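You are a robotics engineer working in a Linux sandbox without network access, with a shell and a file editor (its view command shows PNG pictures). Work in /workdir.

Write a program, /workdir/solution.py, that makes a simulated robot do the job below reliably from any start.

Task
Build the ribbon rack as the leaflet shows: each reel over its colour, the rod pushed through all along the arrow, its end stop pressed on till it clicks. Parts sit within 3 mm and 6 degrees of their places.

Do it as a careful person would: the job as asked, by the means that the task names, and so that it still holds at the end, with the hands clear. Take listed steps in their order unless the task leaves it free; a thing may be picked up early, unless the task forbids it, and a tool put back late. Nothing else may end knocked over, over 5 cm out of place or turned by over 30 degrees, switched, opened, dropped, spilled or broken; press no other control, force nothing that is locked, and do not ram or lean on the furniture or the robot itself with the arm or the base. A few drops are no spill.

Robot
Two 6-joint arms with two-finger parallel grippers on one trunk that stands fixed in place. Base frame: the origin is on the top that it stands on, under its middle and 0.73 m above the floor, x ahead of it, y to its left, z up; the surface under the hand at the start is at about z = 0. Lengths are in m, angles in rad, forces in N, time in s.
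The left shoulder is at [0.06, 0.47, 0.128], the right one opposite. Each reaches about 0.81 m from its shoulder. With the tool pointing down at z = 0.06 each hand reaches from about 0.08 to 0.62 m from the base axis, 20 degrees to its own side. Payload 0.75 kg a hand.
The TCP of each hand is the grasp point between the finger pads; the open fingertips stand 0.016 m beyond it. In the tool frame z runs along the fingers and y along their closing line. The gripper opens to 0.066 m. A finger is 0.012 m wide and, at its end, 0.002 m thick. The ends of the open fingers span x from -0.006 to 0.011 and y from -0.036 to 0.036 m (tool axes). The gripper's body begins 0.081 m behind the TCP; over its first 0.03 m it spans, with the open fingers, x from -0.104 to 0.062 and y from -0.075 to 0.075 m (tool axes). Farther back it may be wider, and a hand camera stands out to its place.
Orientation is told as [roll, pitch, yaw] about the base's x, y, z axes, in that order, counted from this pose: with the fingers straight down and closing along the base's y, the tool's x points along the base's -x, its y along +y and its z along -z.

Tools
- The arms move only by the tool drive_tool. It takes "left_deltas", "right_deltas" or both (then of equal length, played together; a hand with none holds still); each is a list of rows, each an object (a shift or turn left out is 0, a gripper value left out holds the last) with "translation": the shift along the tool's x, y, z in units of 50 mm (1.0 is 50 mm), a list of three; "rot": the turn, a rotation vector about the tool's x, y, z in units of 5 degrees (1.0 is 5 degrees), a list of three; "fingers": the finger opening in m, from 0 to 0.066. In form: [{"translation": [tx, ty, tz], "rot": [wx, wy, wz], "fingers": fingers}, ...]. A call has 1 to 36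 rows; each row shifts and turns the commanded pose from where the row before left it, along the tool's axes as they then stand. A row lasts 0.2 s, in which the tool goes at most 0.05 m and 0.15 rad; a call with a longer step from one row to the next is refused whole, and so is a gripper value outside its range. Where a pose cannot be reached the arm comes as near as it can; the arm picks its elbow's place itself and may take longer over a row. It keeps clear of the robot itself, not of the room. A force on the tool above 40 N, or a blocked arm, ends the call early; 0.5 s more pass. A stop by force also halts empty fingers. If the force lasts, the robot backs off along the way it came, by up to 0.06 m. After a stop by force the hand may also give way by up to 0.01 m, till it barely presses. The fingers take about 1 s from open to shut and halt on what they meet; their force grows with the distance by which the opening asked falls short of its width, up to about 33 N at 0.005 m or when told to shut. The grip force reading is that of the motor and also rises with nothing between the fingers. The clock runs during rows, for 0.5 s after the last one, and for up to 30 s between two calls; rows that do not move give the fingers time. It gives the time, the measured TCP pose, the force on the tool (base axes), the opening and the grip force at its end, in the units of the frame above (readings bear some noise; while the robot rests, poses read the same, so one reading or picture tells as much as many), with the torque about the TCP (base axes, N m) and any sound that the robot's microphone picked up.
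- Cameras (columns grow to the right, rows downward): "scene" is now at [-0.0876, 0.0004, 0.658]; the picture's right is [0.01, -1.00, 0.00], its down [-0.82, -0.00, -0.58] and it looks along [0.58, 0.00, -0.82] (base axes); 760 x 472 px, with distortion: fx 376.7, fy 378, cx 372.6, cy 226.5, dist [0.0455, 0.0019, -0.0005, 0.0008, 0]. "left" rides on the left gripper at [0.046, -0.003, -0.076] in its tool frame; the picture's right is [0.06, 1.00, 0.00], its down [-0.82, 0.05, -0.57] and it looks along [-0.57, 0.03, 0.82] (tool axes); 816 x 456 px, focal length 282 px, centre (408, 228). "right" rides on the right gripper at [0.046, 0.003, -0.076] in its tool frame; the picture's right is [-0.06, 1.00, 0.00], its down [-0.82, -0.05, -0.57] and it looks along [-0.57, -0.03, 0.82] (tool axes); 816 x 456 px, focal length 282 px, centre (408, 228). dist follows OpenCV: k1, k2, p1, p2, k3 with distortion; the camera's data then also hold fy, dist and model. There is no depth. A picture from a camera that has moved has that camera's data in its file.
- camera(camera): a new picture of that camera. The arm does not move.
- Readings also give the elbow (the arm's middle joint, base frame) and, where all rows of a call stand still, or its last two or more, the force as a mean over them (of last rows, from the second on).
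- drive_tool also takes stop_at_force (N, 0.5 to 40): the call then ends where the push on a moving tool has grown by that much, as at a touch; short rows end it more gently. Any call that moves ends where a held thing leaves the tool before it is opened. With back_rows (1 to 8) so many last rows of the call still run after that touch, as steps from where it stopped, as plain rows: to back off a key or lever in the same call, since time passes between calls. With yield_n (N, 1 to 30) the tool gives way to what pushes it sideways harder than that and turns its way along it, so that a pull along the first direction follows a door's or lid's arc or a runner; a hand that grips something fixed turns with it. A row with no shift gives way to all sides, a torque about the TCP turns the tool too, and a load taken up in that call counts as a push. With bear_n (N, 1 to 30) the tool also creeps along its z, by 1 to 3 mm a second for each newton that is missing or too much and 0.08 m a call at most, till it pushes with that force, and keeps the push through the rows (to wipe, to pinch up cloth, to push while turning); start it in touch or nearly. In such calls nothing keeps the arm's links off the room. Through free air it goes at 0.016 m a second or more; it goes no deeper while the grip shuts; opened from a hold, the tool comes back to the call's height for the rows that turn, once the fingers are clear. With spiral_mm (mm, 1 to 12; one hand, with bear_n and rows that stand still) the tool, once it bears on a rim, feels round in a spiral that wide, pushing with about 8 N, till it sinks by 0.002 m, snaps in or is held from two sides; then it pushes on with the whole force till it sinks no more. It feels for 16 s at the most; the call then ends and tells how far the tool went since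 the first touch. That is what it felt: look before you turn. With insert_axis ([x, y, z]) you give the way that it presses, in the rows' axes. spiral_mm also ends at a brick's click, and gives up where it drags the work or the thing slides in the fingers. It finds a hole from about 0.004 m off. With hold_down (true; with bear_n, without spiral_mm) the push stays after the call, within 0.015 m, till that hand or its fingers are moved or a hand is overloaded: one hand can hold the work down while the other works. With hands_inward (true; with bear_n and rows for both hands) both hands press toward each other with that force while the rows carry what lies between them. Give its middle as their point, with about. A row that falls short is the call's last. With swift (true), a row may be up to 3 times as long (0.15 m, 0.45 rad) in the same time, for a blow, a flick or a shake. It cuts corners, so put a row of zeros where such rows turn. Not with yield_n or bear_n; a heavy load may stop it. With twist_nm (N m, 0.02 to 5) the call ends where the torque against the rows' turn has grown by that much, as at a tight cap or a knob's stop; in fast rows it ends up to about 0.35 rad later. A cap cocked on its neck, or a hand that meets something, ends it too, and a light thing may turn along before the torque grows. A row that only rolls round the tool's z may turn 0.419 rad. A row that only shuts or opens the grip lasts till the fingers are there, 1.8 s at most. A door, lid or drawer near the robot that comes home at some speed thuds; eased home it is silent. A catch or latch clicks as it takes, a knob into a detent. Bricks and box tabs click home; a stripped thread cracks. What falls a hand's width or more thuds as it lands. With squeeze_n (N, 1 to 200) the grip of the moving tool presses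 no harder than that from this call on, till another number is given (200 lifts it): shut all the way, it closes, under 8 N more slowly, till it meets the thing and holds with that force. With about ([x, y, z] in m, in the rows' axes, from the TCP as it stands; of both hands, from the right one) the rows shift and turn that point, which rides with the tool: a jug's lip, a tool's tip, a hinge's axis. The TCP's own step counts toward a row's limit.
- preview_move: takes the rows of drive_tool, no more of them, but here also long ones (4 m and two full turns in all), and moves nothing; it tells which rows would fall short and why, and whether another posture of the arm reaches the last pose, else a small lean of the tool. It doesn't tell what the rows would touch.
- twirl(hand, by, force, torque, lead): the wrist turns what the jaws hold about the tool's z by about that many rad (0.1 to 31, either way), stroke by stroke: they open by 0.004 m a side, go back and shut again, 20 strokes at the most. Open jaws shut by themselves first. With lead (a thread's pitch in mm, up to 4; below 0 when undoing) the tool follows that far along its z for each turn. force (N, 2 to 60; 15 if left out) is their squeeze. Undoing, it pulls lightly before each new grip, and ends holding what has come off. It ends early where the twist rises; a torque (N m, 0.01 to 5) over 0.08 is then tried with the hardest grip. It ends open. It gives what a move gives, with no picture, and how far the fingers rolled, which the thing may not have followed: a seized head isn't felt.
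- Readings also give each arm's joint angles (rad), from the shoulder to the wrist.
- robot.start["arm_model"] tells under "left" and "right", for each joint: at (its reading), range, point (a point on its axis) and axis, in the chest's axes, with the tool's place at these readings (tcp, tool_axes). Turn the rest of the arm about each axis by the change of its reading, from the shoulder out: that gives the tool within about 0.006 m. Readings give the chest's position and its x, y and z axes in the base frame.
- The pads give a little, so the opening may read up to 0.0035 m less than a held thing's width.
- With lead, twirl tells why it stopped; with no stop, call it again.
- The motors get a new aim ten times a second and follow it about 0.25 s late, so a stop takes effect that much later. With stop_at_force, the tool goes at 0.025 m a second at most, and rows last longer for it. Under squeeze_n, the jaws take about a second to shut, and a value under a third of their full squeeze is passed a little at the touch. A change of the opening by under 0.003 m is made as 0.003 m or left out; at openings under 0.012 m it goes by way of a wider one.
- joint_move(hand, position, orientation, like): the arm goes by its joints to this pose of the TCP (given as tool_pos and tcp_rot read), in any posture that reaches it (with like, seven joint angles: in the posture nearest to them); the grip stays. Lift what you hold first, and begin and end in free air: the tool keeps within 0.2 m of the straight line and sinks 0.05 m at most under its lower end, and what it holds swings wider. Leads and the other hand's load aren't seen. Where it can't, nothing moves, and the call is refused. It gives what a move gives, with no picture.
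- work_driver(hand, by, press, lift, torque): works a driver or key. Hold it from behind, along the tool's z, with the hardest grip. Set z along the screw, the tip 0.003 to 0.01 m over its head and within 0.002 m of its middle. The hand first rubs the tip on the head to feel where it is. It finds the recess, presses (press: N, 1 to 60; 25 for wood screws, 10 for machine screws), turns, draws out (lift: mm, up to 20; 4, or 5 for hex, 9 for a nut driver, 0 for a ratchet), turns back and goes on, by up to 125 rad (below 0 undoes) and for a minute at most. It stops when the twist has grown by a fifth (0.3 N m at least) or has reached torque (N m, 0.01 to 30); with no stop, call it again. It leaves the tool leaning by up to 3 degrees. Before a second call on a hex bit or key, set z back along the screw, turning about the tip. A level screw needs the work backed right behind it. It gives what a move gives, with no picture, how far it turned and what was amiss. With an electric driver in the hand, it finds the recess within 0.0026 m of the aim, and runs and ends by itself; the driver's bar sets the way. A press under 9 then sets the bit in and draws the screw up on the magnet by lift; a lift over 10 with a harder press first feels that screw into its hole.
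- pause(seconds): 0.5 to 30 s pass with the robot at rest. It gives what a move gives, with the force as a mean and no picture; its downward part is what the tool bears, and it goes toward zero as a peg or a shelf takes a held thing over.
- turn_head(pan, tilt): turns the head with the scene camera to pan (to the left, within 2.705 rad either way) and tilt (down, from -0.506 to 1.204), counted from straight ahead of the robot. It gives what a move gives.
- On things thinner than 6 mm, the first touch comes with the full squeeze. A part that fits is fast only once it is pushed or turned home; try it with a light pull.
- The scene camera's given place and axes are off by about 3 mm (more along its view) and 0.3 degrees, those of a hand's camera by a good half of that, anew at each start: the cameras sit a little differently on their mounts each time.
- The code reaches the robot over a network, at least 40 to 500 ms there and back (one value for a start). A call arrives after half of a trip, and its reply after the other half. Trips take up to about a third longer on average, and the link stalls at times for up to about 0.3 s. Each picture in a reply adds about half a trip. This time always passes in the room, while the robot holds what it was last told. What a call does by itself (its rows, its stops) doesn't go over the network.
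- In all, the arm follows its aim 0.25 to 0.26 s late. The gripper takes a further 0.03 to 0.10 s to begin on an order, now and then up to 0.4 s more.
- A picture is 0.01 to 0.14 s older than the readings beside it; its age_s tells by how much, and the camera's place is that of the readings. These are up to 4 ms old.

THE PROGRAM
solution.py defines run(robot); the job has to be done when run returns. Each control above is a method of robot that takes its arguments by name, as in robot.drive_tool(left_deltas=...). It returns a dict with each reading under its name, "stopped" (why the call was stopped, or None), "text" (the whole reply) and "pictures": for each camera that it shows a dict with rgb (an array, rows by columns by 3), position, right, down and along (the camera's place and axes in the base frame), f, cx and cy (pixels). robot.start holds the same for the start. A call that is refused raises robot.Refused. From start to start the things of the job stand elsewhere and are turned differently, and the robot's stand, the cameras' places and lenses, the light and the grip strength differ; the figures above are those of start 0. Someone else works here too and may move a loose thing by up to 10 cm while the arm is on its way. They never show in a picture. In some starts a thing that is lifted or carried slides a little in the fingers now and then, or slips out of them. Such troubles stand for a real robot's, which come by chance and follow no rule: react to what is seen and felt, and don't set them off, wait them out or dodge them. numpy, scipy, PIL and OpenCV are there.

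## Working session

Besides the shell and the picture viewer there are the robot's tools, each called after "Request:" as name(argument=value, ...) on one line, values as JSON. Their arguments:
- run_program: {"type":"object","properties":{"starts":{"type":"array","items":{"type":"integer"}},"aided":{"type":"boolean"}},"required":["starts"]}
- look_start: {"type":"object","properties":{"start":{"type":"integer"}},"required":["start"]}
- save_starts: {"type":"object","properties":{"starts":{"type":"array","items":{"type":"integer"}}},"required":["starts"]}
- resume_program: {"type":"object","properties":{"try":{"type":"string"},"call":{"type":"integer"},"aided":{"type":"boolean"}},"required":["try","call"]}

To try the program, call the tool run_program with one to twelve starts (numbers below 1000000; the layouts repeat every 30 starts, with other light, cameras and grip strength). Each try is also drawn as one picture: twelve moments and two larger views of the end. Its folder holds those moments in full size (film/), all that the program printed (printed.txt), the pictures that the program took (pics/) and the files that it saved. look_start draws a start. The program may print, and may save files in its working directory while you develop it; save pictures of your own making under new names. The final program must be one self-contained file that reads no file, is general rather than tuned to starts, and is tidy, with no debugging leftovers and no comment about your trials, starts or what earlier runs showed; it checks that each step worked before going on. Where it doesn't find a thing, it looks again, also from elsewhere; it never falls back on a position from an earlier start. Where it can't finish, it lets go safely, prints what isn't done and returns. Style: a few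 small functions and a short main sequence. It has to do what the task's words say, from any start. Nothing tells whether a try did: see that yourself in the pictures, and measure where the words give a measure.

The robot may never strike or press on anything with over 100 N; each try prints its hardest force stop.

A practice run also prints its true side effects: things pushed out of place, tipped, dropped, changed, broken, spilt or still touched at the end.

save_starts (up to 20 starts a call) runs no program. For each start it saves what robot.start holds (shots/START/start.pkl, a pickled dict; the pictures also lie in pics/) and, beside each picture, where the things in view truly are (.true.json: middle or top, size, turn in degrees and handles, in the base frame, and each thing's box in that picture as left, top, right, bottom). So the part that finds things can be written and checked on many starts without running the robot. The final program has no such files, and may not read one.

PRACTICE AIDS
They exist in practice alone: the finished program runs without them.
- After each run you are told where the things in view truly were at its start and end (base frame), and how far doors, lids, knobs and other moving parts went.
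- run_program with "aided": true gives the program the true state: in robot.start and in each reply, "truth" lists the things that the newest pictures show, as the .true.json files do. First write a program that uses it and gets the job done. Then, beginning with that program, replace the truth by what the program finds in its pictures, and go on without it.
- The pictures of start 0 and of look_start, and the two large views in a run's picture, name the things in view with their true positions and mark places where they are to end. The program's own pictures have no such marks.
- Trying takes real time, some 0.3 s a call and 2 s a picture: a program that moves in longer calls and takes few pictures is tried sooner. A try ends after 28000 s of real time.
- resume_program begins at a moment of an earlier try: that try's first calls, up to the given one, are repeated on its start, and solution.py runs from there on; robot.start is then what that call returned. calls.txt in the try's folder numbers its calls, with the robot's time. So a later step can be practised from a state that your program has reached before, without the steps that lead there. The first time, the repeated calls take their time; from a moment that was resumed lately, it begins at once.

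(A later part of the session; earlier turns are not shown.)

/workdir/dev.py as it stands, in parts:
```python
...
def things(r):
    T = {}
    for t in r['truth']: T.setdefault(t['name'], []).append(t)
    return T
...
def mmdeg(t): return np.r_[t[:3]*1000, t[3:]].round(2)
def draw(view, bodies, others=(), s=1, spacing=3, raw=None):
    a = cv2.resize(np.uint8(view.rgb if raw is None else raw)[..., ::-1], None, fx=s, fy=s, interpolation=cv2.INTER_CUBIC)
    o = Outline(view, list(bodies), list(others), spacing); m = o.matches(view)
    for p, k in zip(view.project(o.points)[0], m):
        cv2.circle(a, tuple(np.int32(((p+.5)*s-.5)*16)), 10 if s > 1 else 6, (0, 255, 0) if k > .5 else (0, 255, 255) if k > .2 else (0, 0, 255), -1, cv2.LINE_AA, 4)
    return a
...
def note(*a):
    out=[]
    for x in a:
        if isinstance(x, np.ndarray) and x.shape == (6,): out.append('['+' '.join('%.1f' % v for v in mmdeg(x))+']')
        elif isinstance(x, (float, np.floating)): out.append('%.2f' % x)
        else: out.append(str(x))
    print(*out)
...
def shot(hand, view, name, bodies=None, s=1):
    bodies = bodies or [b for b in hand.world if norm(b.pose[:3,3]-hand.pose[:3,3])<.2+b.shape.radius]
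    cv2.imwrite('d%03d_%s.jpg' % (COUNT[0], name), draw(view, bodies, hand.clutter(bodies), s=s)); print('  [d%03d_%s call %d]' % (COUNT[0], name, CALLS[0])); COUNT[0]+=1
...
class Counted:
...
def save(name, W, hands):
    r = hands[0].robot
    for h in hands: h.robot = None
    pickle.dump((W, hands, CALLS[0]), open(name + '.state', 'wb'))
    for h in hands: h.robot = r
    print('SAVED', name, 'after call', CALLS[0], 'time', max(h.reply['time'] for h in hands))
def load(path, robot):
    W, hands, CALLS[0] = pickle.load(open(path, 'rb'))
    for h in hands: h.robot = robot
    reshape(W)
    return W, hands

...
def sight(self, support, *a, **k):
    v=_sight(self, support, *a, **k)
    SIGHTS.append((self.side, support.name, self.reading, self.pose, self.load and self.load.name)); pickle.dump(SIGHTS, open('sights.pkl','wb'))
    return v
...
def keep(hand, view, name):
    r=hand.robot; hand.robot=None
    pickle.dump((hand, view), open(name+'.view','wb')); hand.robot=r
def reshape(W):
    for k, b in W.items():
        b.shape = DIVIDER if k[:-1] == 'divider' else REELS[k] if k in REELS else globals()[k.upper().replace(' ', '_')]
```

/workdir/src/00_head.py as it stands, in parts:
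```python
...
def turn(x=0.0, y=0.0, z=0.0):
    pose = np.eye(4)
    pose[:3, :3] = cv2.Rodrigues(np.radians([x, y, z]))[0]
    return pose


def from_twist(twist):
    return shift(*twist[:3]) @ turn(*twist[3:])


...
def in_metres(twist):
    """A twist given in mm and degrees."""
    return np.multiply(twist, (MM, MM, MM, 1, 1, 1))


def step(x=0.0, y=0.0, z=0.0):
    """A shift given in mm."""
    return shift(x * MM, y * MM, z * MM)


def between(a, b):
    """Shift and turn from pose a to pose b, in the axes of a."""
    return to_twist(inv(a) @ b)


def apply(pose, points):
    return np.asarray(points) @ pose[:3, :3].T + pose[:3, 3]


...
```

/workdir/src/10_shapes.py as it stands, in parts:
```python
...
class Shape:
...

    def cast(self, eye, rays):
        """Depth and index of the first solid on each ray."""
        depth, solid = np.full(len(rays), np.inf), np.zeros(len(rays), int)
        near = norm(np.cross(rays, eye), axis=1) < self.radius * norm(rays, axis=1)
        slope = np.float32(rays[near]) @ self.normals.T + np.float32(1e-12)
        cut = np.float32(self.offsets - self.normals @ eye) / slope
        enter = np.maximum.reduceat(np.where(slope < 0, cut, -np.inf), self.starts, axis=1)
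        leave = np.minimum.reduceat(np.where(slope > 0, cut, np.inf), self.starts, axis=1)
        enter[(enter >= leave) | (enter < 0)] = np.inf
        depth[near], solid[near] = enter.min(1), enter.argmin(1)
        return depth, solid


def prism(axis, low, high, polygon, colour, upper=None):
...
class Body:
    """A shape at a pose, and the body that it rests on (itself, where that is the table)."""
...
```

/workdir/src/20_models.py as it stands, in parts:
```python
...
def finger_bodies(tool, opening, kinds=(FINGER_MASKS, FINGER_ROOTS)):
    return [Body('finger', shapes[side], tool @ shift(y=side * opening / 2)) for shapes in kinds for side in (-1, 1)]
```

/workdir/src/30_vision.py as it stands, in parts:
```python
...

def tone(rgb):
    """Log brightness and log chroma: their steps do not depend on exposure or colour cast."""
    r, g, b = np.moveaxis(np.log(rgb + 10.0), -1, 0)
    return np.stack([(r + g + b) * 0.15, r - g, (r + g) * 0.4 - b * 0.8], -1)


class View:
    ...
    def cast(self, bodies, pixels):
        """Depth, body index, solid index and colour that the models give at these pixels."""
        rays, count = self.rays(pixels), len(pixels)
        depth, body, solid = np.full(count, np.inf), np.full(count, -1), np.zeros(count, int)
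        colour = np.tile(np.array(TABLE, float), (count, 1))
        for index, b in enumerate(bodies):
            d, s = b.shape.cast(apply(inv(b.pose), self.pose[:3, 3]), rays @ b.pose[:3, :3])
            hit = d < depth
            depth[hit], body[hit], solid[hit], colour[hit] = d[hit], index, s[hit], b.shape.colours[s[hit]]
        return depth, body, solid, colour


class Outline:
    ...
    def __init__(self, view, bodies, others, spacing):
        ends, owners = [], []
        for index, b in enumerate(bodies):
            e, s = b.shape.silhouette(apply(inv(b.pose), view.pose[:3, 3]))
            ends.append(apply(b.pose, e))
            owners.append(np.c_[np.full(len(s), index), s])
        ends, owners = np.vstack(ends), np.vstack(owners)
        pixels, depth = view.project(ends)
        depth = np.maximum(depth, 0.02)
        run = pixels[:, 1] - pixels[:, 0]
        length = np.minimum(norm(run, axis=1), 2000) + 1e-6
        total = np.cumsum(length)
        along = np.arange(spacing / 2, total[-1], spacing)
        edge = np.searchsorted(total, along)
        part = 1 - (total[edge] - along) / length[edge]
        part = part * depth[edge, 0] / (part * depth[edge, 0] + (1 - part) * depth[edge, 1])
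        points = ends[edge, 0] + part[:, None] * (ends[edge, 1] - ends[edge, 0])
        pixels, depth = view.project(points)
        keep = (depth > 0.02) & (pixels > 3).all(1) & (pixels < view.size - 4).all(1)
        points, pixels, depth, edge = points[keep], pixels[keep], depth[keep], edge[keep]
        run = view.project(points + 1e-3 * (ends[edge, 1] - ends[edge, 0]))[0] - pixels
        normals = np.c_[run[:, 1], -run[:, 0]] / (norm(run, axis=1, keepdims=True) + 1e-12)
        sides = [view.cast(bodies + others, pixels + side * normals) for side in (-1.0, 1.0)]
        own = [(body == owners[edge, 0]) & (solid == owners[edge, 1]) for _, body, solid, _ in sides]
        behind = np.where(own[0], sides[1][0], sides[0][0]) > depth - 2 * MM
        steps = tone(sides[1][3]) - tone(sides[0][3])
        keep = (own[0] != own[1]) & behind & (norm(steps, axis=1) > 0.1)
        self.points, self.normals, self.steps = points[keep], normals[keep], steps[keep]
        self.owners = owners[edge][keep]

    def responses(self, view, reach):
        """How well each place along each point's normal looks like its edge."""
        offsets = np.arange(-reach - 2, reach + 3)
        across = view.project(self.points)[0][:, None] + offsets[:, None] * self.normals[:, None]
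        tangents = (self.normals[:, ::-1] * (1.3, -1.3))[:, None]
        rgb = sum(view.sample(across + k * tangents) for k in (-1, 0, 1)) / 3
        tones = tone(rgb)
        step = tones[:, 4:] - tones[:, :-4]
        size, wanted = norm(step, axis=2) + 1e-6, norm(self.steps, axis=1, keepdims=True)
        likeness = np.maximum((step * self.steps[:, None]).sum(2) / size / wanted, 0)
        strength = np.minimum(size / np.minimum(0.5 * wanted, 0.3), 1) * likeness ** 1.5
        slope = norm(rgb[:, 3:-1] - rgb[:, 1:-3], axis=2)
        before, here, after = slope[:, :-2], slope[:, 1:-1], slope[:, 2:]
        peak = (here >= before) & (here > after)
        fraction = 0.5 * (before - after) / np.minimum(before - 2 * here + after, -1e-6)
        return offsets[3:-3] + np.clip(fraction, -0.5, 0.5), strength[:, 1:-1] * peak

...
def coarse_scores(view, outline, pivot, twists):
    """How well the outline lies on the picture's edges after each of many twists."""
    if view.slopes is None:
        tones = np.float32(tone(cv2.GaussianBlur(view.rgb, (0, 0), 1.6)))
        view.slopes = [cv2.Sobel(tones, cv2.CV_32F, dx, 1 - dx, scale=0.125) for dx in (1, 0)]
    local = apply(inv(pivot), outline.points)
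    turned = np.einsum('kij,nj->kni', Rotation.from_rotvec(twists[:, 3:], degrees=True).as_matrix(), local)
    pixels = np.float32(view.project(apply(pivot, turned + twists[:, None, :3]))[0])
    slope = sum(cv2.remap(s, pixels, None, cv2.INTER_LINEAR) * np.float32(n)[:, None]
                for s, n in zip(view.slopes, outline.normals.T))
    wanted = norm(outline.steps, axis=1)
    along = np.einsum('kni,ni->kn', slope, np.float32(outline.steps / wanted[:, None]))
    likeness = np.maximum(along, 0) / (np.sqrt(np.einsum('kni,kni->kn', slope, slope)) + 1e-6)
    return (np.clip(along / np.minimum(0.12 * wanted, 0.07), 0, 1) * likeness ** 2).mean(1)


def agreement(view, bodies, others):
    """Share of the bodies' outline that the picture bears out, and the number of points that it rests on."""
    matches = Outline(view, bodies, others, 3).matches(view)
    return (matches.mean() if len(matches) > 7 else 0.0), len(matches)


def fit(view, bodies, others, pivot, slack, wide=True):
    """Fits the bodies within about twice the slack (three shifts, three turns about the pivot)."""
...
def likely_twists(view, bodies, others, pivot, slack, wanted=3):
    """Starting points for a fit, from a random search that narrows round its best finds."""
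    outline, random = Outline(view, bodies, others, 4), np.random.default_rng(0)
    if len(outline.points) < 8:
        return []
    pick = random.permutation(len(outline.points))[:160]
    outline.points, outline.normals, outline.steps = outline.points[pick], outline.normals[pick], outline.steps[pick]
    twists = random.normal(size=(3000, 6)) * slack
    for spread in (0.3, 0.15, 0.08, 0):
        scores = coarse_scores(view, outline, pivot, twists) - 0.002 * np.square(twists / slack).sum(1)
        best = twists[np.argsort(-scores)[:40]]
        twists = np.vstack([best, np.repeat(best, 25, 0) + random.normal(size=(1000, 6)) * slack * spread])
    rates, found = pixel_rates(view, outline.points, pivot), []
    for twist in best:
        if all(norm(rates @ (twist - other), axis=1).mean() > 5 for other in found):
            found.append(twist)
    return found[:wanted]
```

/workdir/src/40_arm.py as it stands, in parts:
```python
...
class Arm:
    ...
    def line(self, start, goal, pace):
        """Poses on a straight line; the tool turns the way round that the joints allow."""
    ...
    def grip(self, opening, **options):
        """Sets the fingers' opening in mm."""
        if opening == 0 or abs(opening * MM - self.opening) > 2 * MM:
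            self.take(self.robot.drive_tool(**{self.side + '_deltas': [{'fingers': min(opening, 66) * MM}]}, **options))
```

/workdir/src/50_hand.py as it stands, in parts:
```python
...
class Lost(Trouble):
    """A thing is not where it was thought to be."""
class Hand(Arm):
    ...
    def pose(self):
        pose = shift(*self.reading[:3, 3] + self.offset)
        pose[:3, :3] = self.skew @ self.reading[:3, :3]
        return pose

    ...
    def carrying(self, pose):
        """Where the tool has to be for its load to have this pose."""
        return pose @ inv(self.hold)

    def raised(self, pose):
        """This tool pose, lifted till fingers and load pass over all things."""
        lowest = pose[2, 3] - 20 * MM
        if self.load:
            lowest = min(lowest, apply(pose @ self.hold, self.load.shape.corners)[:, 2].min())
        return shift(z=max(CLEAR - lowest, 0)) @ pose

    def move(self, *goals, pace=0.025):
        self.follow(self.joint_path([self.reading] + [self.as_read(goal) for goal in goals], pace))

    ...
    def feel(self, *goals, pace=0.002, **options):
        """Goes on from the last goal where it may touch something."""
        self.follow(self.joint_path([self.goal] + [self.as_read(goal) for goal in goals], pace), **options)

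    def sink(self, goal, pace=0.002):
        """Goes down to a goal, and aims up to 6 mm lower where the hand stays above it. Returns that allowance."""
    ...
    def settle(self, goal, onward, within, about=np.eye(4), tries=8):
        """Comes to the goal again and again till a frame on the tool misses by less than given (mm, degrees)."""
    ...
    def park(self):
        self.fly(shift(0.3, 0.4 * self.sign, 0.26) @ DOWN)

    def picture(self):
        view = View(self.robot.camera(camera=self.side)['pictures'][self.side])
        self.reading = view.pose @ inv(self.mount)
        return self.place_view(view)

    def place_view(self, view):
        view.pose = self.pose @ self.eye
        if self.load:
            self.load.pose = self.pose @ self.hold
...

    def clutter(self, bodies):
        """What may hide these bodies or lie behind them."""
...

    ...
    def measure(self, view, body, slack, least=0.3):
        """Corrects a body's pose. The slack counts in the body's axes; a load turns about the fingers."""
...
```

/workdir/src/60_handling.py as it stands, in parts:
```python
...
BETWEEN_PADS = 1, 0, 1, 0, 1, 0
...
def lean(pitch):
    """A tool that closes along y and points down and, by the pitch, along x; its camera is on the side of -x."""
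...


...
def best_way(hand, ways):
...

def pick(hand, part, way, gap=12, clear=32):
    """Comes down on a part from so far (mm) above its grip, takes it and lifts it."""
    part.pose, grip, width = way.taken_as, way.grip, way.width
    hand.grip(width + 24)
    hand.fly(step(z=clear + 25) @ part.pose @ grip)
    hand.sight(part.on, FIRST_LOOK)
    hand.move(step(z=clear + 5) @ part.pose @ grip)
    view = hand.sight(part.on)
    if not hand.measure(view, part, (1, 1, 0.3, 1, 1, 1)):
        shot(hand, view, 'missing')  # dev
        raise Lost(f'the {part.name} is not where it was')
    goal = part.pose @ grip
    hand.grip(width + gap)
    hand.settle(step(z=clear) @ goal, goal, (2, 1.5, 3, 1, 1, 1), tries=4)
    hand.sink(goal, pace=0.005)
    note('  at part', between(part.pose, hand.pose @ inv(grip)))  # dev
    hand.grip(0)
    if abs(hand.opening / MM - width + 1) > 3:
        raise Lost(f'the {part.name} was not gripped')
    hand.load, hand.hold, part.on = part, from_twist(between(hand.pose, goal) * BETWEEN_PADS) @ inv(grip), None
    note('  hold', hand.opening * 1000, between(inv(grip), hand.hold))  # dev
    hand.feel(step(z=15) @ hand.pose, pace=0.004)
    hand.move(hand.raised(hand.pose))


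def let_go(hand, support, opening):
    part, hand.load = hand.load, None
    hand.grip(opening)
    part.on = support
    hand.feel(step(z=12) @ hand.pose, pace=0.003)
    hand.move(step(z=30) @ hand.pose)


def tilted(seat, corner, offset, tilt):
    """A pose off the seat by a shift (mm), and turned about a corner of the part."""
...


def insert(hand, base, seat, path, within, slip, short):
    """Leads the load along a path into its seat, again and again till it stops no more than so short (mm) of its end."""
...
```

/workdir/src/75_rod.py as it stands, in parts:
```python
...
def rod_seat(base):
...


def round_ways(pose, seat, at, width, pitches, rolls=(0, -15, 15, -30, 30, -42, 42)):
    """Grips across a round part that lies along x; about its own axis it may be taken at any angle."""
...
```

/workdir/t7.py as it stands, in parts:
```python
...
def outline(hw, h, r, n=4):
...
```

```bash
cd /workdir; python - <<'E'
import re
p='src/60_handling.py'; s=open(p).read()
a=s.index('def pick('); b=s.index('def let_go(')
s=s[:a]+'''def backed(tool, distance):
    """This tool pose, drawn back (mm) as steeply as it can go without moving along its closing line."""
    way = np.array([0, 0, 1]) - tool[2, 1] * tool[:3, 1]
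    return step(*way * distance / norm(way)) @ tool


def pick(hand, part, way, gap=12, clear=32):
    """Comes down on a part from so far (mm) above its grip, takes it and lifts it."""
    part.pose, grip, width = way.taken_as, way.grip, way.width
    hand.grip(width + 24)
    hand.fly(step(z=25 + 30 * abs((part.pose @ grip)[2, 1])) @ backed(part.pose @ grip, clear))
    hand.sight(part.on, FIRST_LOOK)
    hand.move(backed(part.pose @ grip, clear + 5))
    view = hand.sight(part.on)
    if not hand.measure(view, part, (1, 1, 0.3, 1, 1, 1)):
        shot(hand, view, 'missing')  # dev
        raise Lost(f'the {part.name} is not where it was')
    shot(hand, view, 'pick')  # dev
    goal = part.pose @ grip
    hand.grip(width + gap)
    hand.settle(backed(goal, clear), goal, (2, 1.5, 3, 1, 1, 1), tries=4)
    hand.sink(goal, pace=0.005)
    note('  at part', between(part.pose, hand.pose @ inv(grip)))  # dev
    hand.grip(0)
    if abs(hand.opening / MM - width + 1) > 3:
        raise Lost(f'the {part.name} was not gripped')
    hand.load, hand.hold, part.on = part, from_twist(between(hand.pose, goal) * BETWEEN_PADS) @ inv(grip), None
    note('  hold', hand.opening * 1000, between(inv(grip), hand.hold))  # dev
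    hand.feel(step(z=15) @ hand.pose, pace=0.004)
    hand.move(hand.raised(hand.pose))


'''+s[b:]
open(p,'w').write(s)
E
cat > solution.py <<'E'
import sys; sys.path.insert(0,'/workdir')
from dev import *
def run(robot):
    robot = Counted(robot); t0 = time.time()
    W, hands = load('/workdir/runs/026_start19/reels.state', robot); base = W['base']; L, R = hands; rod = W['rod']
    seat = rod_seat(base)
    def observe(name):
        v = L.sight(base, FIRST_LOOK); R.place_view(R.picture()); 
        c = Body('rod', ROD, rod.pose); o = L.clutter([rod]) + finger_bodies(R.pose, R.opening)
        sh, n, tw = fit(v, [c], o, c.pose, in_metres((2,.3,4,.01,4,.1)))
        note('   SIDE', name, sh, n, between(seat, c.pose), 'own', between(seat, rod.pose)); cv2.imwrite('s_%s.jpg' % name, draw(v, [c], o))
    way = best_way(R, round_ways(rod.pose, seat @ step(-240), HEAD, 21.6, (30, 20, 40)))
    pick(R, rod, way, clear=25)
    print(R.reply['text'])
    L.grip(66); L.fly(base.pose @ step(90, -70, 110) @ turn(z=45) @ lean(35))
    R.fly(R.carrying(seat @ step(-200, 0, 60)))
    for k in range(3):
        v = R.picture(); R.measure(v, rod, (.5, .3, .5, .01, 4, .5)); shot(R, v, 'held')
        try: observe('held%d' % k)
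        except Lost: pass
        print(things(robot.camera(camera='scene')).get('reel rod'), R.opening, R.reply['right_finger_force'], R.force)
        robot.pause(seconds=10)
    save('held', W, hands)
E
```

```text
(no output)
```

Request:
resume_program(try="026_start19", call=455, aided=true)

```text
start 19: the program ran to its end; ended at 819 s after 36 calls; force stops 0; side effects: rr rod is still touched; picture: runs/029_start19/film.png
truly, at the start (base frame, m): rack base middle [0.394, -0.017, 0.021], turned -97.0 degrees; divider middle [0.131, 0.359, 0.037], turned -63.0 degrees; divider middle [0.151, 0.32, 0.037], turned -63.0 degrees; divider middle [0.171, 0.281, 0.037], turned -63.0 degrees; divider middle [0.191, 0.242, 0.037], turned -63.0 degrees; divider middle [0.211, 0.203, 0.037], turned -63.0 degrees; divider middle [0.232, 0.164, 0.037], turned -63.0 degrees; red ribbon reel middle [0.382, 0.307, 0.034], turned -9.0 degrees; yellow ribbon reel middle [0.409, 0.47, 0.034], turned -9.0 degrees; green ribbon reel middle [0.373, 0.253, 0.034], turned -9.0 degrees; blue ribbon reel middle [0.391, 0.361, 0.034], turned -9.0 degrees; purple ribbon reel middle [0.4, 0.416, 0.034], turned -9.0 degrees; reel rod middle [0.177, -0.313, 0.025], turned 16.0 degrees; guide bar middle [0.38, -0.305, 0.005], turned -62.0 degrees; brass inch scale middle [0.247, -0.038, 0.019], turned -69.0 degrees; black end stop middle [0.225, -0.298, 0.016], turned -164.0 degrees
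truly, at the end (base frame, m): rack base middle [0.394, -0.017, 0.021], turned -97.0 degrees; divider middle [0.415, 0.001, 0.041], turned -98.0 degrees; divider middle [0.409, -0.039, 0.041], turned -98.0 degrees; divider middle [0.404, -0.078, 0.041], turned -97.0 degrees; divider middle [0.399, -0.118, 0.041], turned -97.0 degrees; red ribbon reel middle [0.422, 0.06, 0.051], turned 172.0 degrees; yellow ribbon reel middle [0.417, 0.022, 0.051], turned 173.0 degrees; green ribbon reel middle [0.412, -0.017, 0.051], turned 173.0 degrees; blue ribbon reel middle [0.407, -0.058, 0.051], turned 173.0 degrees; purple ribbon reel middle [0.402, -0.098, 0.051], turned 173.0 degrees; reel rod middle [0.384, -0.215, 0.115], turned 174.0 degrees; guide bar middle [0.38, -0.305, 0.005], turned -62.0 degrees; brass inch scale middle [0.247, -0.038, 0.019], turned -69.0 degrees; black end stop middle [0.227, -0.297, 0.016], turned -164.0 degrees; grooved holder middle [0.247, -0.038, 0.006], turned -69.0 degrees; rod rest middle [0.201, -0.305, 0.013], turned -74.0 degrees
12.0, 117.0, 38.0, 53.0, -108.0]
  sight right rod tray 0.55 299 [-13.8 2.4 -0.8 1.8 -2.0 -2.7]
  sight right rod tray 0.62 337 [0.2 -0.1 0.3 0.4 -0.4 0.3]
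  measure right rod 0.61 156 [0.1 0.3 -0.0 0.1 -0.4 0.2]
  [d000_pick call 463]
   settle 0 [2.2 -2.1 2.5 0.4 0.1 -0.0]
   settle 1 [1.4 -1.9 0.6 0.2 -0.1 -0.2]
   settle 2 [0.7 -0.5 -0.6 0.1 0.0 0.1]
  at part [0.3 -1.3 7.0 -0.4 -1.2 0.0]
  hold 21.20 [-0.6 0.0 -5.0 0.0 1.2 0.0]
time: 772.2
left_tool_pos: [0.2955, 0.3916, 0.2647]
left_tcp_rot: [-0.035, -0.063, -0.023]
left_contact_force: [2.4, -0.4, 0.8]
left_torque: [0.01, -0.06, 0.03]
left_gripper_width: 0.032
left_finger_force: 0.1
left_joint angles: [0.309, -0.405, 0.0, 1.854, 0.016, 1.623, 0.286]
left_elbow: [-0.0009, 0.489, 0.4272]
right_tool_pos: [0.221, -0.4155, 0.1276]
right_tcp_rot: [0.808, -0.471, 1.433]
right_contact_force: [-0.4, -0.5, -7.2]
right_torque: [-0.19, -0.27, -0.04]
right_gripper_width: 0.0205
right_finger_force: 32.7
right_joint angles: [-0.093, -0.014, 0.0, 2.22, 0.361, 1.777, -1.815]
right_elbow: [0.1147, -0.4752, 0.4292]
right joints allow a turn about the tool's z of: [4.712, -1.222]
chest position: [-0.0002, 0.0002, 0.128]
chest axes: [[1.0, 0.0, 0.0], [0.0, 1.0, 0.0], [0.0, 0.0, 1.0]]
head pan, tilt: [0.023, 1.031]
  measure right rod 0.54 81 [-0.0 -0.1 -0.3 -0.0 4.3 -0.0]
  [d001_held call 477]
  sight left base 0.49 936 [1.1 -8.8 -5.3 1.0 0.6 -0.7]
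   SIDE held0 0.33 158 [-199.8 2.6 50.6 0.4 -1.9 0.2] own [-199.8 2.6 51.2 0.3 4.0 0.2]
[{'name': 'reel rod', 'centre': [0.384, -0.215, 0.118], 'size': [0.022, 0.022, 0.251], 'yaw': 176.0, 'tilt': 88, 'foot_top_z': [0.099, 0.137]}] 0.0205 32.5 [ 1.1 -1.5  2.7]
  measure right rod 0.57 81 [0.1 -0.1 -0.0 0.0 0.1 -0.1]
  [d002_held call 482]
  sight left base 0.48 947 [-0.3 -0.1 0.4 -0.2 0.2 -0.1]
   SIDE held1 0.35 158 [-199.7 3.4 49.0 0.6 -1.6 0.1] own [-199.7 3.4 49.2 0.6 4.2 0.1]
[{'name': 'reel rod', 'centre': [0.384, -0.215, 0.116], 'size': [0.022, 0.022, 0.251], 'yaw': 175.0, 'tilt': 88, 'foot_top_z': [0.098, 0.135]}] 0.0205 32.5 [ 1.1 -1.5  2.7]
  measure right rod 0.55 81 [0.1 -0.0 -0.0 0.0 0.0 -0.1]
  [d003_held call 487]
  sight left base 0.50 952 [0.5 0.6 -0.4 0.2 -0.1 0.1]
   SIDE held2 0.34 159 [-199.7 3.6 47.8 0.6 -1.6 0.1] own [-199.7 3.6 48.5 0.6 4.3 0.1]
[{'name': 'reel rod', 'centre': [0.384, -0.215, 0.115], 'size': [0.022, 0.022, 0.251], 'yaw': 175.0, 'tilt': 89, 'foot_top_z': [0.097, 0.134]}] 0.0205 32.5 [ 1.1 -1.5  2.7]
SAVED held after call 491 time 780.9
```

```bash
cd /workdir/runs/029_start19; python ../../mont.py d000_pick.jpg d001_held.jpg s_held0.jpg film/$(ls film | tail -3 | head -1) -c 2 -s 0.9 -o ../../v/a.png; ls film
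```

```text
00_744s.png
01_744s.png
02_783s.png
03_783s.png
04_783s.png
05_796s.png
06_796s.png
07_809s.png
08_809s.png
09_809s.png
10_819s.png
11_819s.png
```

View /workdir/v/a.png

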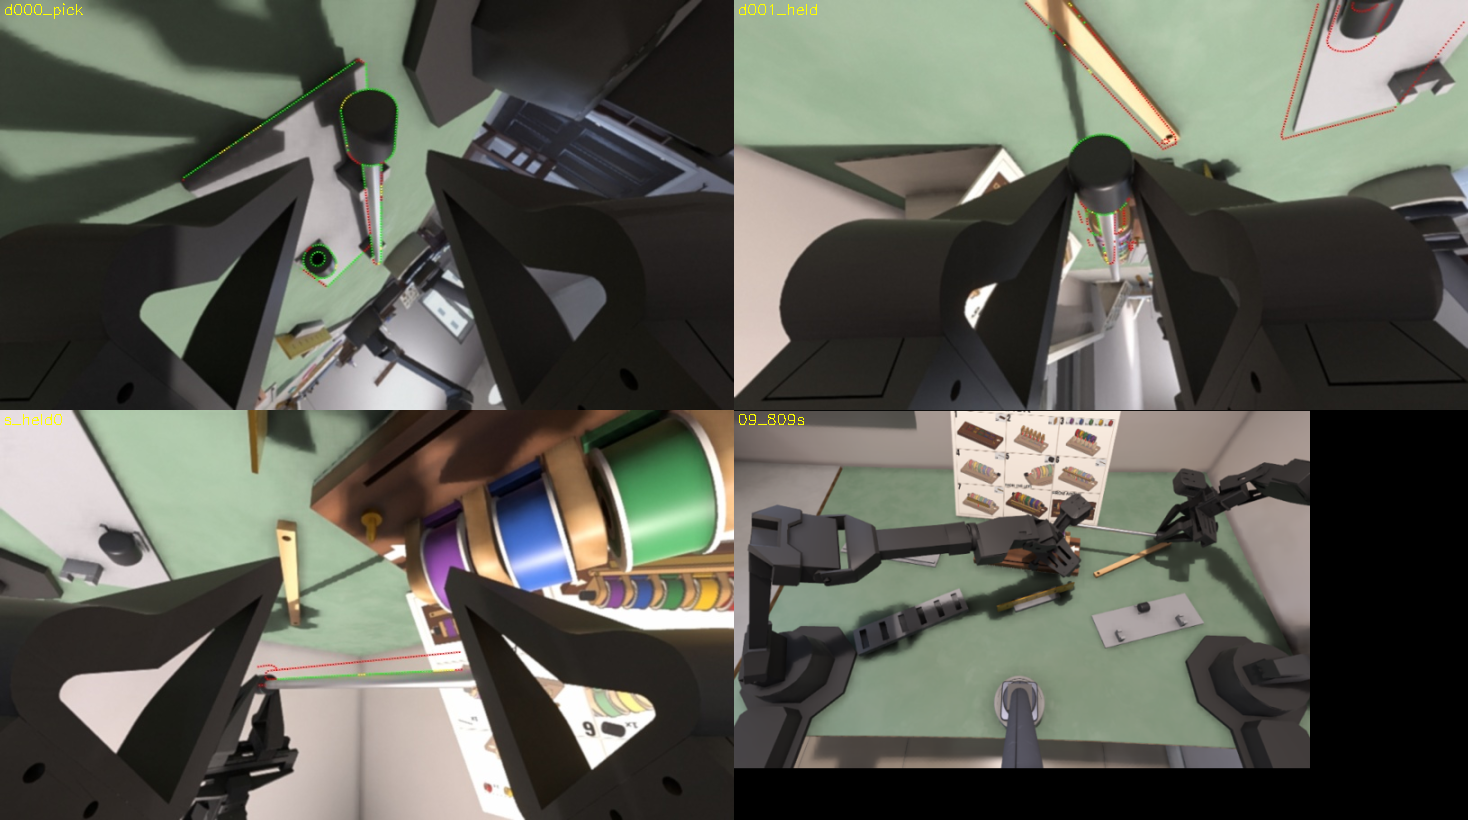

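```bash
cd /workdir; python - <<'E'
p='src/10_shapes.py'; s=open(p).read()
s=s.replace('''    def cast(self, eye, rays):''','''    def distance(self, points):
        """About how far the nearest of these points is from the shape."""
        return np.maximum.reduceat(points @ self.normals.T - self.offsets, self.starts, axis=1).min()

    def cast(self, eye, rays):''')
open(p,'w').write(s)
E
cat >> dev.py <<'E'
def true_in(robot, name, frame, cam):
    T = things(robot.camera(camera=cam)); t = T.get(name, [None])[0]
    if t: return (apply(inv(frame), t['centre'])*1000).round(1).tolist(), t.get('yaw'), t.get('tilt'), t.get('foot_top_z'), T.get('rack base', [{}])[0].get('centre')
E
cat > solution.py <<'E'
import sys; sys.path.insert(0,'/workdir')
from dev import *
def run(robot):
    robot = Counted(robot); t0 = time.time()
    W, hands = load('/workdir/runs/029_start19/held.state', robot); base = W['base']; L, R = hands; rod = W['rod']
    L.park()
    seat = rod_seat(base)
    R.hold = R.hold @ step(HEAD) @ turn(y=-4.3) @ step(-HEAD)
    def at(depth, dz=0, pitch=1.5): return tilted(seat, (125.5, 0, 0), (depth - 229, 0, dz), (0, pitch))
    R.move(R.carrying(at(-30, 30)))
    for k, (d, dz) in enumerate(((-30, 30), (-30, 0), (-15, 0), (-6, 0))):
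        R.move(R.carrying(at(d, dz)), pace=0.008)
        v = R.sight(base, FIRST_LOOK); keep(R, v, 'v%d' % k)
        R.measure(v, rod, (.5, .3, .5, .01, 2.1, .5)); shot(R, v, 'held')
        note('own', between(seat, rod.pose), apply(inv(seat) @ rod.pose, [.1255, 0, 0]) * 1000, true_in(robot, 'reel rod', seat, 'scene'))
    save('entry', W, hands)
E
```

```text
(no output)
```

Request:
resume_program(try="029_start19", call=491, aided=true)

```text
start 19: the program ran to its end; ended at 834 s after 14 calls; force stops 0; side effects: rr rod is still touched; picture: runs/030_start19/film.png
truly, at the start (base frame, m): rack base middle [0.394, -0.017, 0.021], turned -97.0 degrees; divider middle [0.131, 0.359, 0.037], turned -63.0 degrees; divider middle [0.151, 0.32, 0.037], turned -63.0 degrees; divider middle [0.171, 0.281, 0.037], turned -63.0 degrees; divider middle [0.191, 0.242, 0.037], turned -63.0 degrees; divider middle [0.211, 0.203, 0.037], turned -63.0 degrees; divider middle [0.232, 0.164, 0.037], turned -63.0 degrees; red ribbon reel middle [0.382, 0.307, 0.034], turned -9.0 degrees; yellow ribbon reel middle [0.409, 0.47, 0.034], turned -9.0 degrees; green ribbon reel middle [0.373, 0.253, 0.034], turned -9.0 degrees; blue ribbon reel middle [0.391, 0.361, 0.034], turned -9.0 degrees; purple ribbon reel middle [0.4, 0.416, 0.034], turned -9.0 degrees; reel rod middle [0.177, -0.313, 0.025], turned 16.0 degrees; guide bar middle [0.38, -0.305, 0.005], turned -62.0 degrees; brass inch scale middle [0.247, -0.038, 0.019], turned -69.0 degrees; black end stop middle [0.225, -0.298, 0.016], turned -164.0 degrees
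truly, at the end (base frame, m): rack base middle [0.394, -0.017, 0.021], turned -97.0 degrees; divider middle [0.425, 0.08, 0.041], turned 83.0 degrees; divider middle [0.419, 0.04, 0.041], turned 83.0 degrees; divider middle [0.415, 0.001, 0.041], turned -98.0 degrees; divider middle [0.409, -0.039, 0.041], turned -98.0 degrees; divider middle [0.404, -0.078, 0.041], turned -97.0 degrees; divider middle [0.399, -0.118, 0.041], turned -97.0 degrees; red ribbon reel middle [0.422, 0.06, 0.051], turned 172.0 degrees; yellow ribbon reel middle [0.417, 0.022, 0.051], turned 173.0 degrees; green ribbon reel middle [0.412, -0.017, 0.051], turned 173.0 degrees; blue ribbon reel middle [0.407, -0.058, 0.051], turned 173.0 degrees; purple ribbon reel middle [0.402, -0.098, 0.051], turned 173.0 degrees; reel rod middle [0.385, -0.249, 0.059], turned 171.0 degrees; guide bar middle [0.38, -0.305, 0.005], turned -62.0 degrees; brass inch scale middle [0.247, -0.038, 0.019], turned -69.0 degrees; black end stop middle [0.227, -0.297, 0.016], turned -164.0 degrees
  sight right base 0.35 93 [1.6 -1.1 2.1 -0.8 0.2 -1.4]
  measure right rod 0.61 99 [0.2 0.0 0.1 0.0 -0.6 0.8]
  [d000_held call 495]
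own [-258.1 -0.4 36.9 -0.0 0.4 -0.6] [-132.583   -1.801   35.984] ([-255.1, 1.4, 34.3], 172.0, 90, [0.076, 0.106], [0.394, -0.017, 0.021])
  sight right base 0.43 111 [-1.7 -1.5 2.2 0.1 -0.1 0.0]
  measure right rod 0.67 100 [0.1 -0.0 -0.1 -0.0 -0.1 0.2]
  [d001_held call 498]
own [-261.2 4.8 2.8 0.0 1.0 0.7] [-135.732    6.294    0.605] ([-255.6, 5.4, -1.7], 172.0, 91, [0.039, 0.072], [0.394, -0.017, 0.021])
  sight right base 0.40 109 [0.5 0.3 -0.1 0.2 0.0 -0.1]
  measure right rod 0.67 99 [0.1 -0.1 -0.1 -0.0 0.1 0.1]
  [d002_held call 501]
own [-244.2 1.0 2.1 0.3 1.4 0.2] [-118.686    1.519   -0.965] ([-239.0, 1.4, -1.7], 171.0, 91, [0.038, 0.072], [0.394, -0.017, 0.021])
  sight right base 0.39 101 [0.3 0.8 -0.3 0.2 0.2 0.0]
  measure right rod 0.68 96 [0.1 -0.0 -0.1 -0.0 0.0 -0.1]
  [d003_held call 504]
own [-233.5 -2.7 5.5 -0.6 1.1 -0.1] [-107.988   -3.034    3.164] ([-228.6, -1.3, 2.3], 171.0, 91, [0.042, 0.075], [0.394, -0.017, 0.021])
SAVED entry after call 505 time 833.0
```

```bash
cd /workdir/runs/030_start19; python ../../mont.py d000_held.jpg d001_held.jpg d002_held.jpg d003_held.jpg -c 4 -s 2.6 -k 350 170 490 350 -o ../../v/a.png
```

```text
(no output)
```

View /workdir/v/a.png

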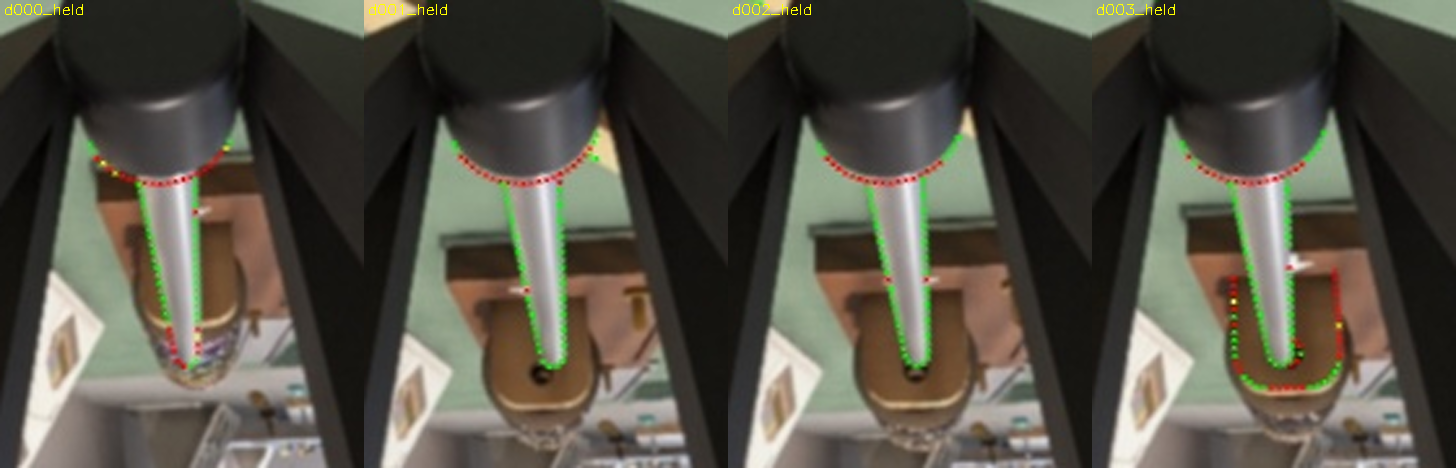

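```bash
cd /workdir; cat > t20.py <<'E'
from dev import *
import json
ims=[]
for k in (0,2,3):
    h,v=pickle.load(open('runs/030_start19/v%d.view'%k,'rb'))
    base=[b for b in h.world if b.name=='base'][0]
    bodies=[b for b in h.world if b.on is base]
    a=draw(v,bodies,h.clutter(bodies),s=4,raw=np.clip(v.rgb*1.5,0,255))
    ims.append(a[220*4:350*4,360*4:480*4])
cv2.imwrite('v/a.png',np.hstack(ims))
E
python t20.py; ls runs/030_start19/pics
```

```text
547_right.json
547_right.png
548_scene.json
548_scene.png
550_right.json
550_right.png
551_scene.json
551_scene.png
553_right.json
553_right.png
554_scene.json
554_scene.png
556_right.json
556_right.png
557_scene.json
557_scene.png
```

View /workdir/v/a.png

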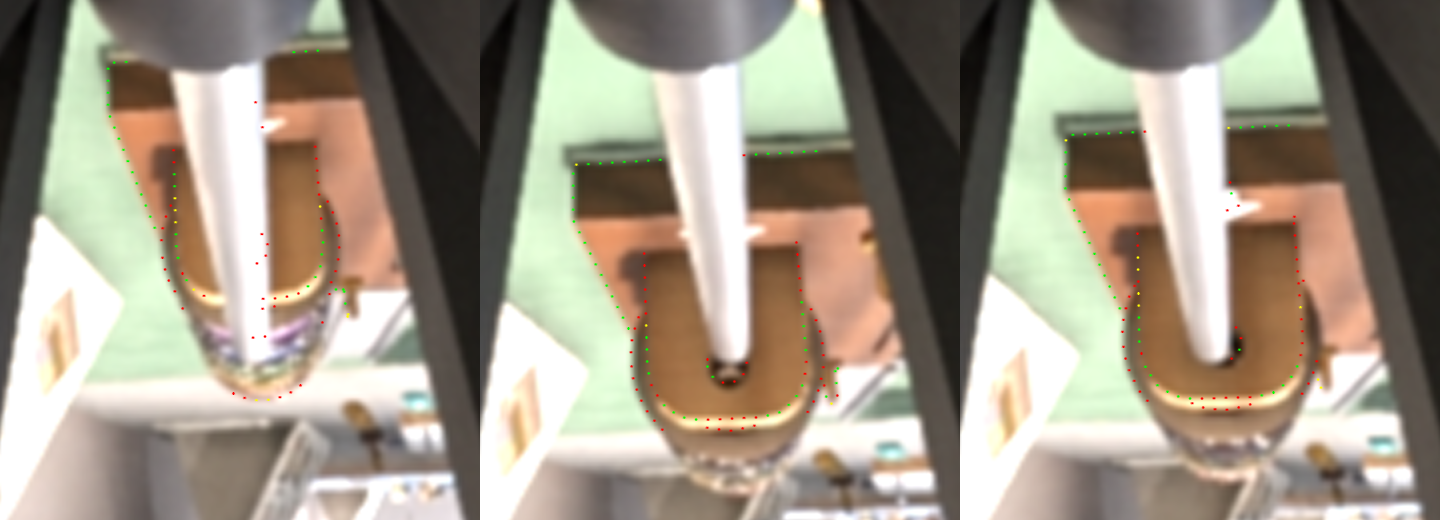

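```bash
cd /workdir; cp -r src src_v3; cat > t21.py <<'E'
import sys
from dev import *
import glob as G
files = sys.argv[2:]
N = int(sys.argv[1])
for f in files:
    h,v=pickle.load(open(f,'rb')); v.slopes=None
    reshape({b.name: b for b in h.world})
    sup=getattr(h,'last_support',None) or [b for b in h.world if b.name=='base'][0]
    bodies=[b for b in h.world if b.on is sup]
    rng=np.random.default_rng(1); res=[]; t0=time.time()
    off, skew = h.offset, h.skew; true=h.pose
    for i in range(N):
        p=true @ from_twist(rng.normal(size=6)*in_metres((7,7,7,2.2,2.2,2.2))*(i>0))
        h.offset, h.skew = p[:3,3]-h.reading[:3,3], p[:3,:3]@h.reading[:3,:3].T; h.place_view(v)
        copies=[Body(b.name,b.shape,b.pose) for b in bodies]
        sh,n,tw=fit(v,copies,h.clutter(bodies),h.pose,in_metres(FIRST_LOOK))
        res.append(np.r_[sh,n,mmdeg(between(true,h.pose@inv(from_twist(tw))))])
    res=np.array(res); best=res[res[:,0].argmax()]
    ok=(norm(res[:,2:5]-best[2:5],axis=1)<5)
    print(f[-28:], 'ok %d/%d'%(ok.sum(),N),'share %.2f n %d'%(res[ok,0].mean(),best[1]),'bad',res[~ok,0].round(2),'mean',res[ok,2:].mean(0).round(1),'sd',res[ok,2:].std(0).round(1),'%.1fs'%((time.time()-t0)/N))
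E
python t21.py 12 runs/030_start19/v*.view
python - <<'E'
p='/workdir/src/10_shapes.py'; s=open(p).read()
s=s.replace('''        """Depth and index of the first solid on each ray."""
        depth, solid = np.full(len(rays), np.inf), np.zeros(len(rays), int)''','''        """Depth of the first solid on each ray, its index and the index of its face."""
        depth, (solid, face) = np.full(len(rays), np.inf), np.zeros((2, len(rays)), int)''')
s=s.replace('''        return depth, solid

''','''        face[near] = abs(cut - depth[near, None]).argmin(1)
        return depth, solid, face

''')
open(p,'w').write(s)
p='/workdir/src/30_vision.py'; s=open(p).read()
s=s.replace('''        """Depth, body index, solid index and colour that the models give at these pixels."""''','''        """Depth, body index, solid index, colour and how much darker it may look, as the models give them at these pixels."""''')
s=s.replace('''        colour = np.tile(np.array(TABLE, float), (count, 1))''','''        colour, shade = np.tile(np.array(TABLE, float), (count, 1)), np.zeros(count)''')
s=s.replace('''            d, s = b.shape''','''            d, s, face = b.shape''')
s=s.replace('''        return depth, body, solid, colour''','''            shade[hit] = SHADE * (1 - np.maximum(b.shape.normals[face[hit]] @ b.pose[2, :3], 0))
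        return depth, body, solid, colour, shade''')
s=s.replace('for _, body, solid, _ in sides]','for _, body, solid, *_ in sides]')
s=s.replace('''        self.owners = owners[edge][keep]
''','''        self.leeway = np.c_[-sides[1][4], sides[0][4]][keep]

    def likeness(self, seen):
        """Size of each step seen (points along the last axis but one), of the step wanted, and how alike they are."""
        wanted = np.broadcast_to(np.float32(self.steps), seen.shape).copy()
        wanted[..., 0] = np.clip(seen[..., 0], *(self.steps[:, :1] + self.leeway).T)
        size, least = (np.sqrt(np.einsum('...i,...i', a, a)) + 1e-6 for a in (seen, wanted))
        return size, np.maximum(least, 0.2), np.maximum(np.einsum('...i,...i', seen, wanted) / size / least, 0)
''')
s=s.replace('''        step = tones[:, 4:] - tones[:, :-4]
        size, wanted = norm(step, axis=2) + 1e-6, norm(self.steps, axis=1, keepdims=True)
        likeness = np.maximum((step * self.steps[:, None]).sum(2) / size / wanted, 0)
        strength = np.minimum(size / np.minimum(0.5 * wanted, 0.3), 1) * likeness ** 1.5
''','''        size, wanted, likeness = self.likeness((tones[:, 4:] - tones[:, :-4]).swapaxes(0, 1))
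        strength = (np.minimum(size / np.minimum(0.5 * wanted, 0.3), 1) * likeness ** 1.5).T
''')
s=s.replace("1 - dx, scale=0.125)","1 - dx, scale=0.55)")
a=s.index("    wanted = norm(outline.steps, axis=1)\n"); b=s.index("\n\ndef agreement")
s=s[:a]+'''    size, wanted, likeness = outline.likeness(slope)
    return (np.minimum(size * likeness / np.minimum(0.5 * wanted, 0.3), 1) * likeness ** 2).mean(1)
'''+s[b:]
s=s.replace('''    outline.points, outline.normals, outline.steps = outline.points[pick], outline.normals[pick], outline.steps[pick]
''','''    vars(outline).update({name: values[pick] for name, values in vars(outline).items()})
''')
s=s.replace('''def tone(rgb):''','''SHADE = 0.45


def tone(rgb):''')
open(p,'w').write(s)
E
echo; python t21.py 12 runs/030_start19/v*.view
```

```text
runs/030_start19/v0.view ok 4/12 share 0.37 n 92 bad [0.32 0.28 0.29 0.25 0.37 0.39 0.35 0.33] mean [ 1.1  0.6 -2.4  0.   0.1  0.1] sd [1.3 0.4 0.8 0.1 0.3 0.2] 1.0s
runs/030_start19/v1.view ok 8/12 share 0.42 n 107 bad [0.38 0.43 0.39 0.37] mean [ 0.6  0.2 -1.8 -0.3  0.2  0.2] sd [1.1 0.5 1.2 0.2 0.1 0.2] 1.0s
runs/030_start19/v2.view ok 8/12 share 0.40 n 105 bad [0.36 0.4  0.4  0.36] mean [ 0.1 -0.6  0.5 -0.2 -0.1 -0. ] sd [1.2 1.3 2.1 0.2 0.4 0.3] 1.3s
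runs/030_start19/v3.view ok 2/12 share 0.41 n 102 bad [0.4  0.4  0.4  0.41 0.33 0.25 0.41 0.39 0.39 0.38] mean [ 1.9 -4.2  7.2 -0.5 -1.6 -0.8] sd [0.8 0.5 2.1 0.1 0.5 0.1] 1.0s

runs/030_start19/v0.view ok 4/12 share 0.58 n 91 bad [0.59 0.56 0.51 0.36 0.31 0.59 0.55 0.5 ] mean [-1.6 -1.1  4.7 -0.  -0.3 -0.1] sd [0.6 1.3 1.7 0.2 0.3 0.2] 1.0s
runs/030_start19/v1.view ok 7/12 share 0.64 n 111 bad [0.6  0.59 0.6  0.59 0.54] mean [-3.  -1.6  3.7 -0.2 -0.1 -0.1] sd [1.1 0.8 1.5 0.1 0.1 0.1] 1.2s
runs/030_start19/v2.view ok 1/12 share 0.63 n 109 bad [0.63 0.61 0.61 0.59 0.53 0.59 0.62 0.62 0.62 0.59 0.52] mean [ 1.2 -5.1 10.3 -0.8 -2.  -0.7] sd [0. 0. 0. 0. 0. 0.] 1.1s
runs/030_start19/v3.view ok 2/12 share 0.62 n 101 bad [0.61 0.61 0.62 0.6  0.52 0.58 0.59 0.62 0.58 0.52] mean [ 1.1 -4.4  8.7 -0.6 -1.7 -0.7] sd [0.8 0.6 2.  0.1 0.5 0.1] 1.1s
```

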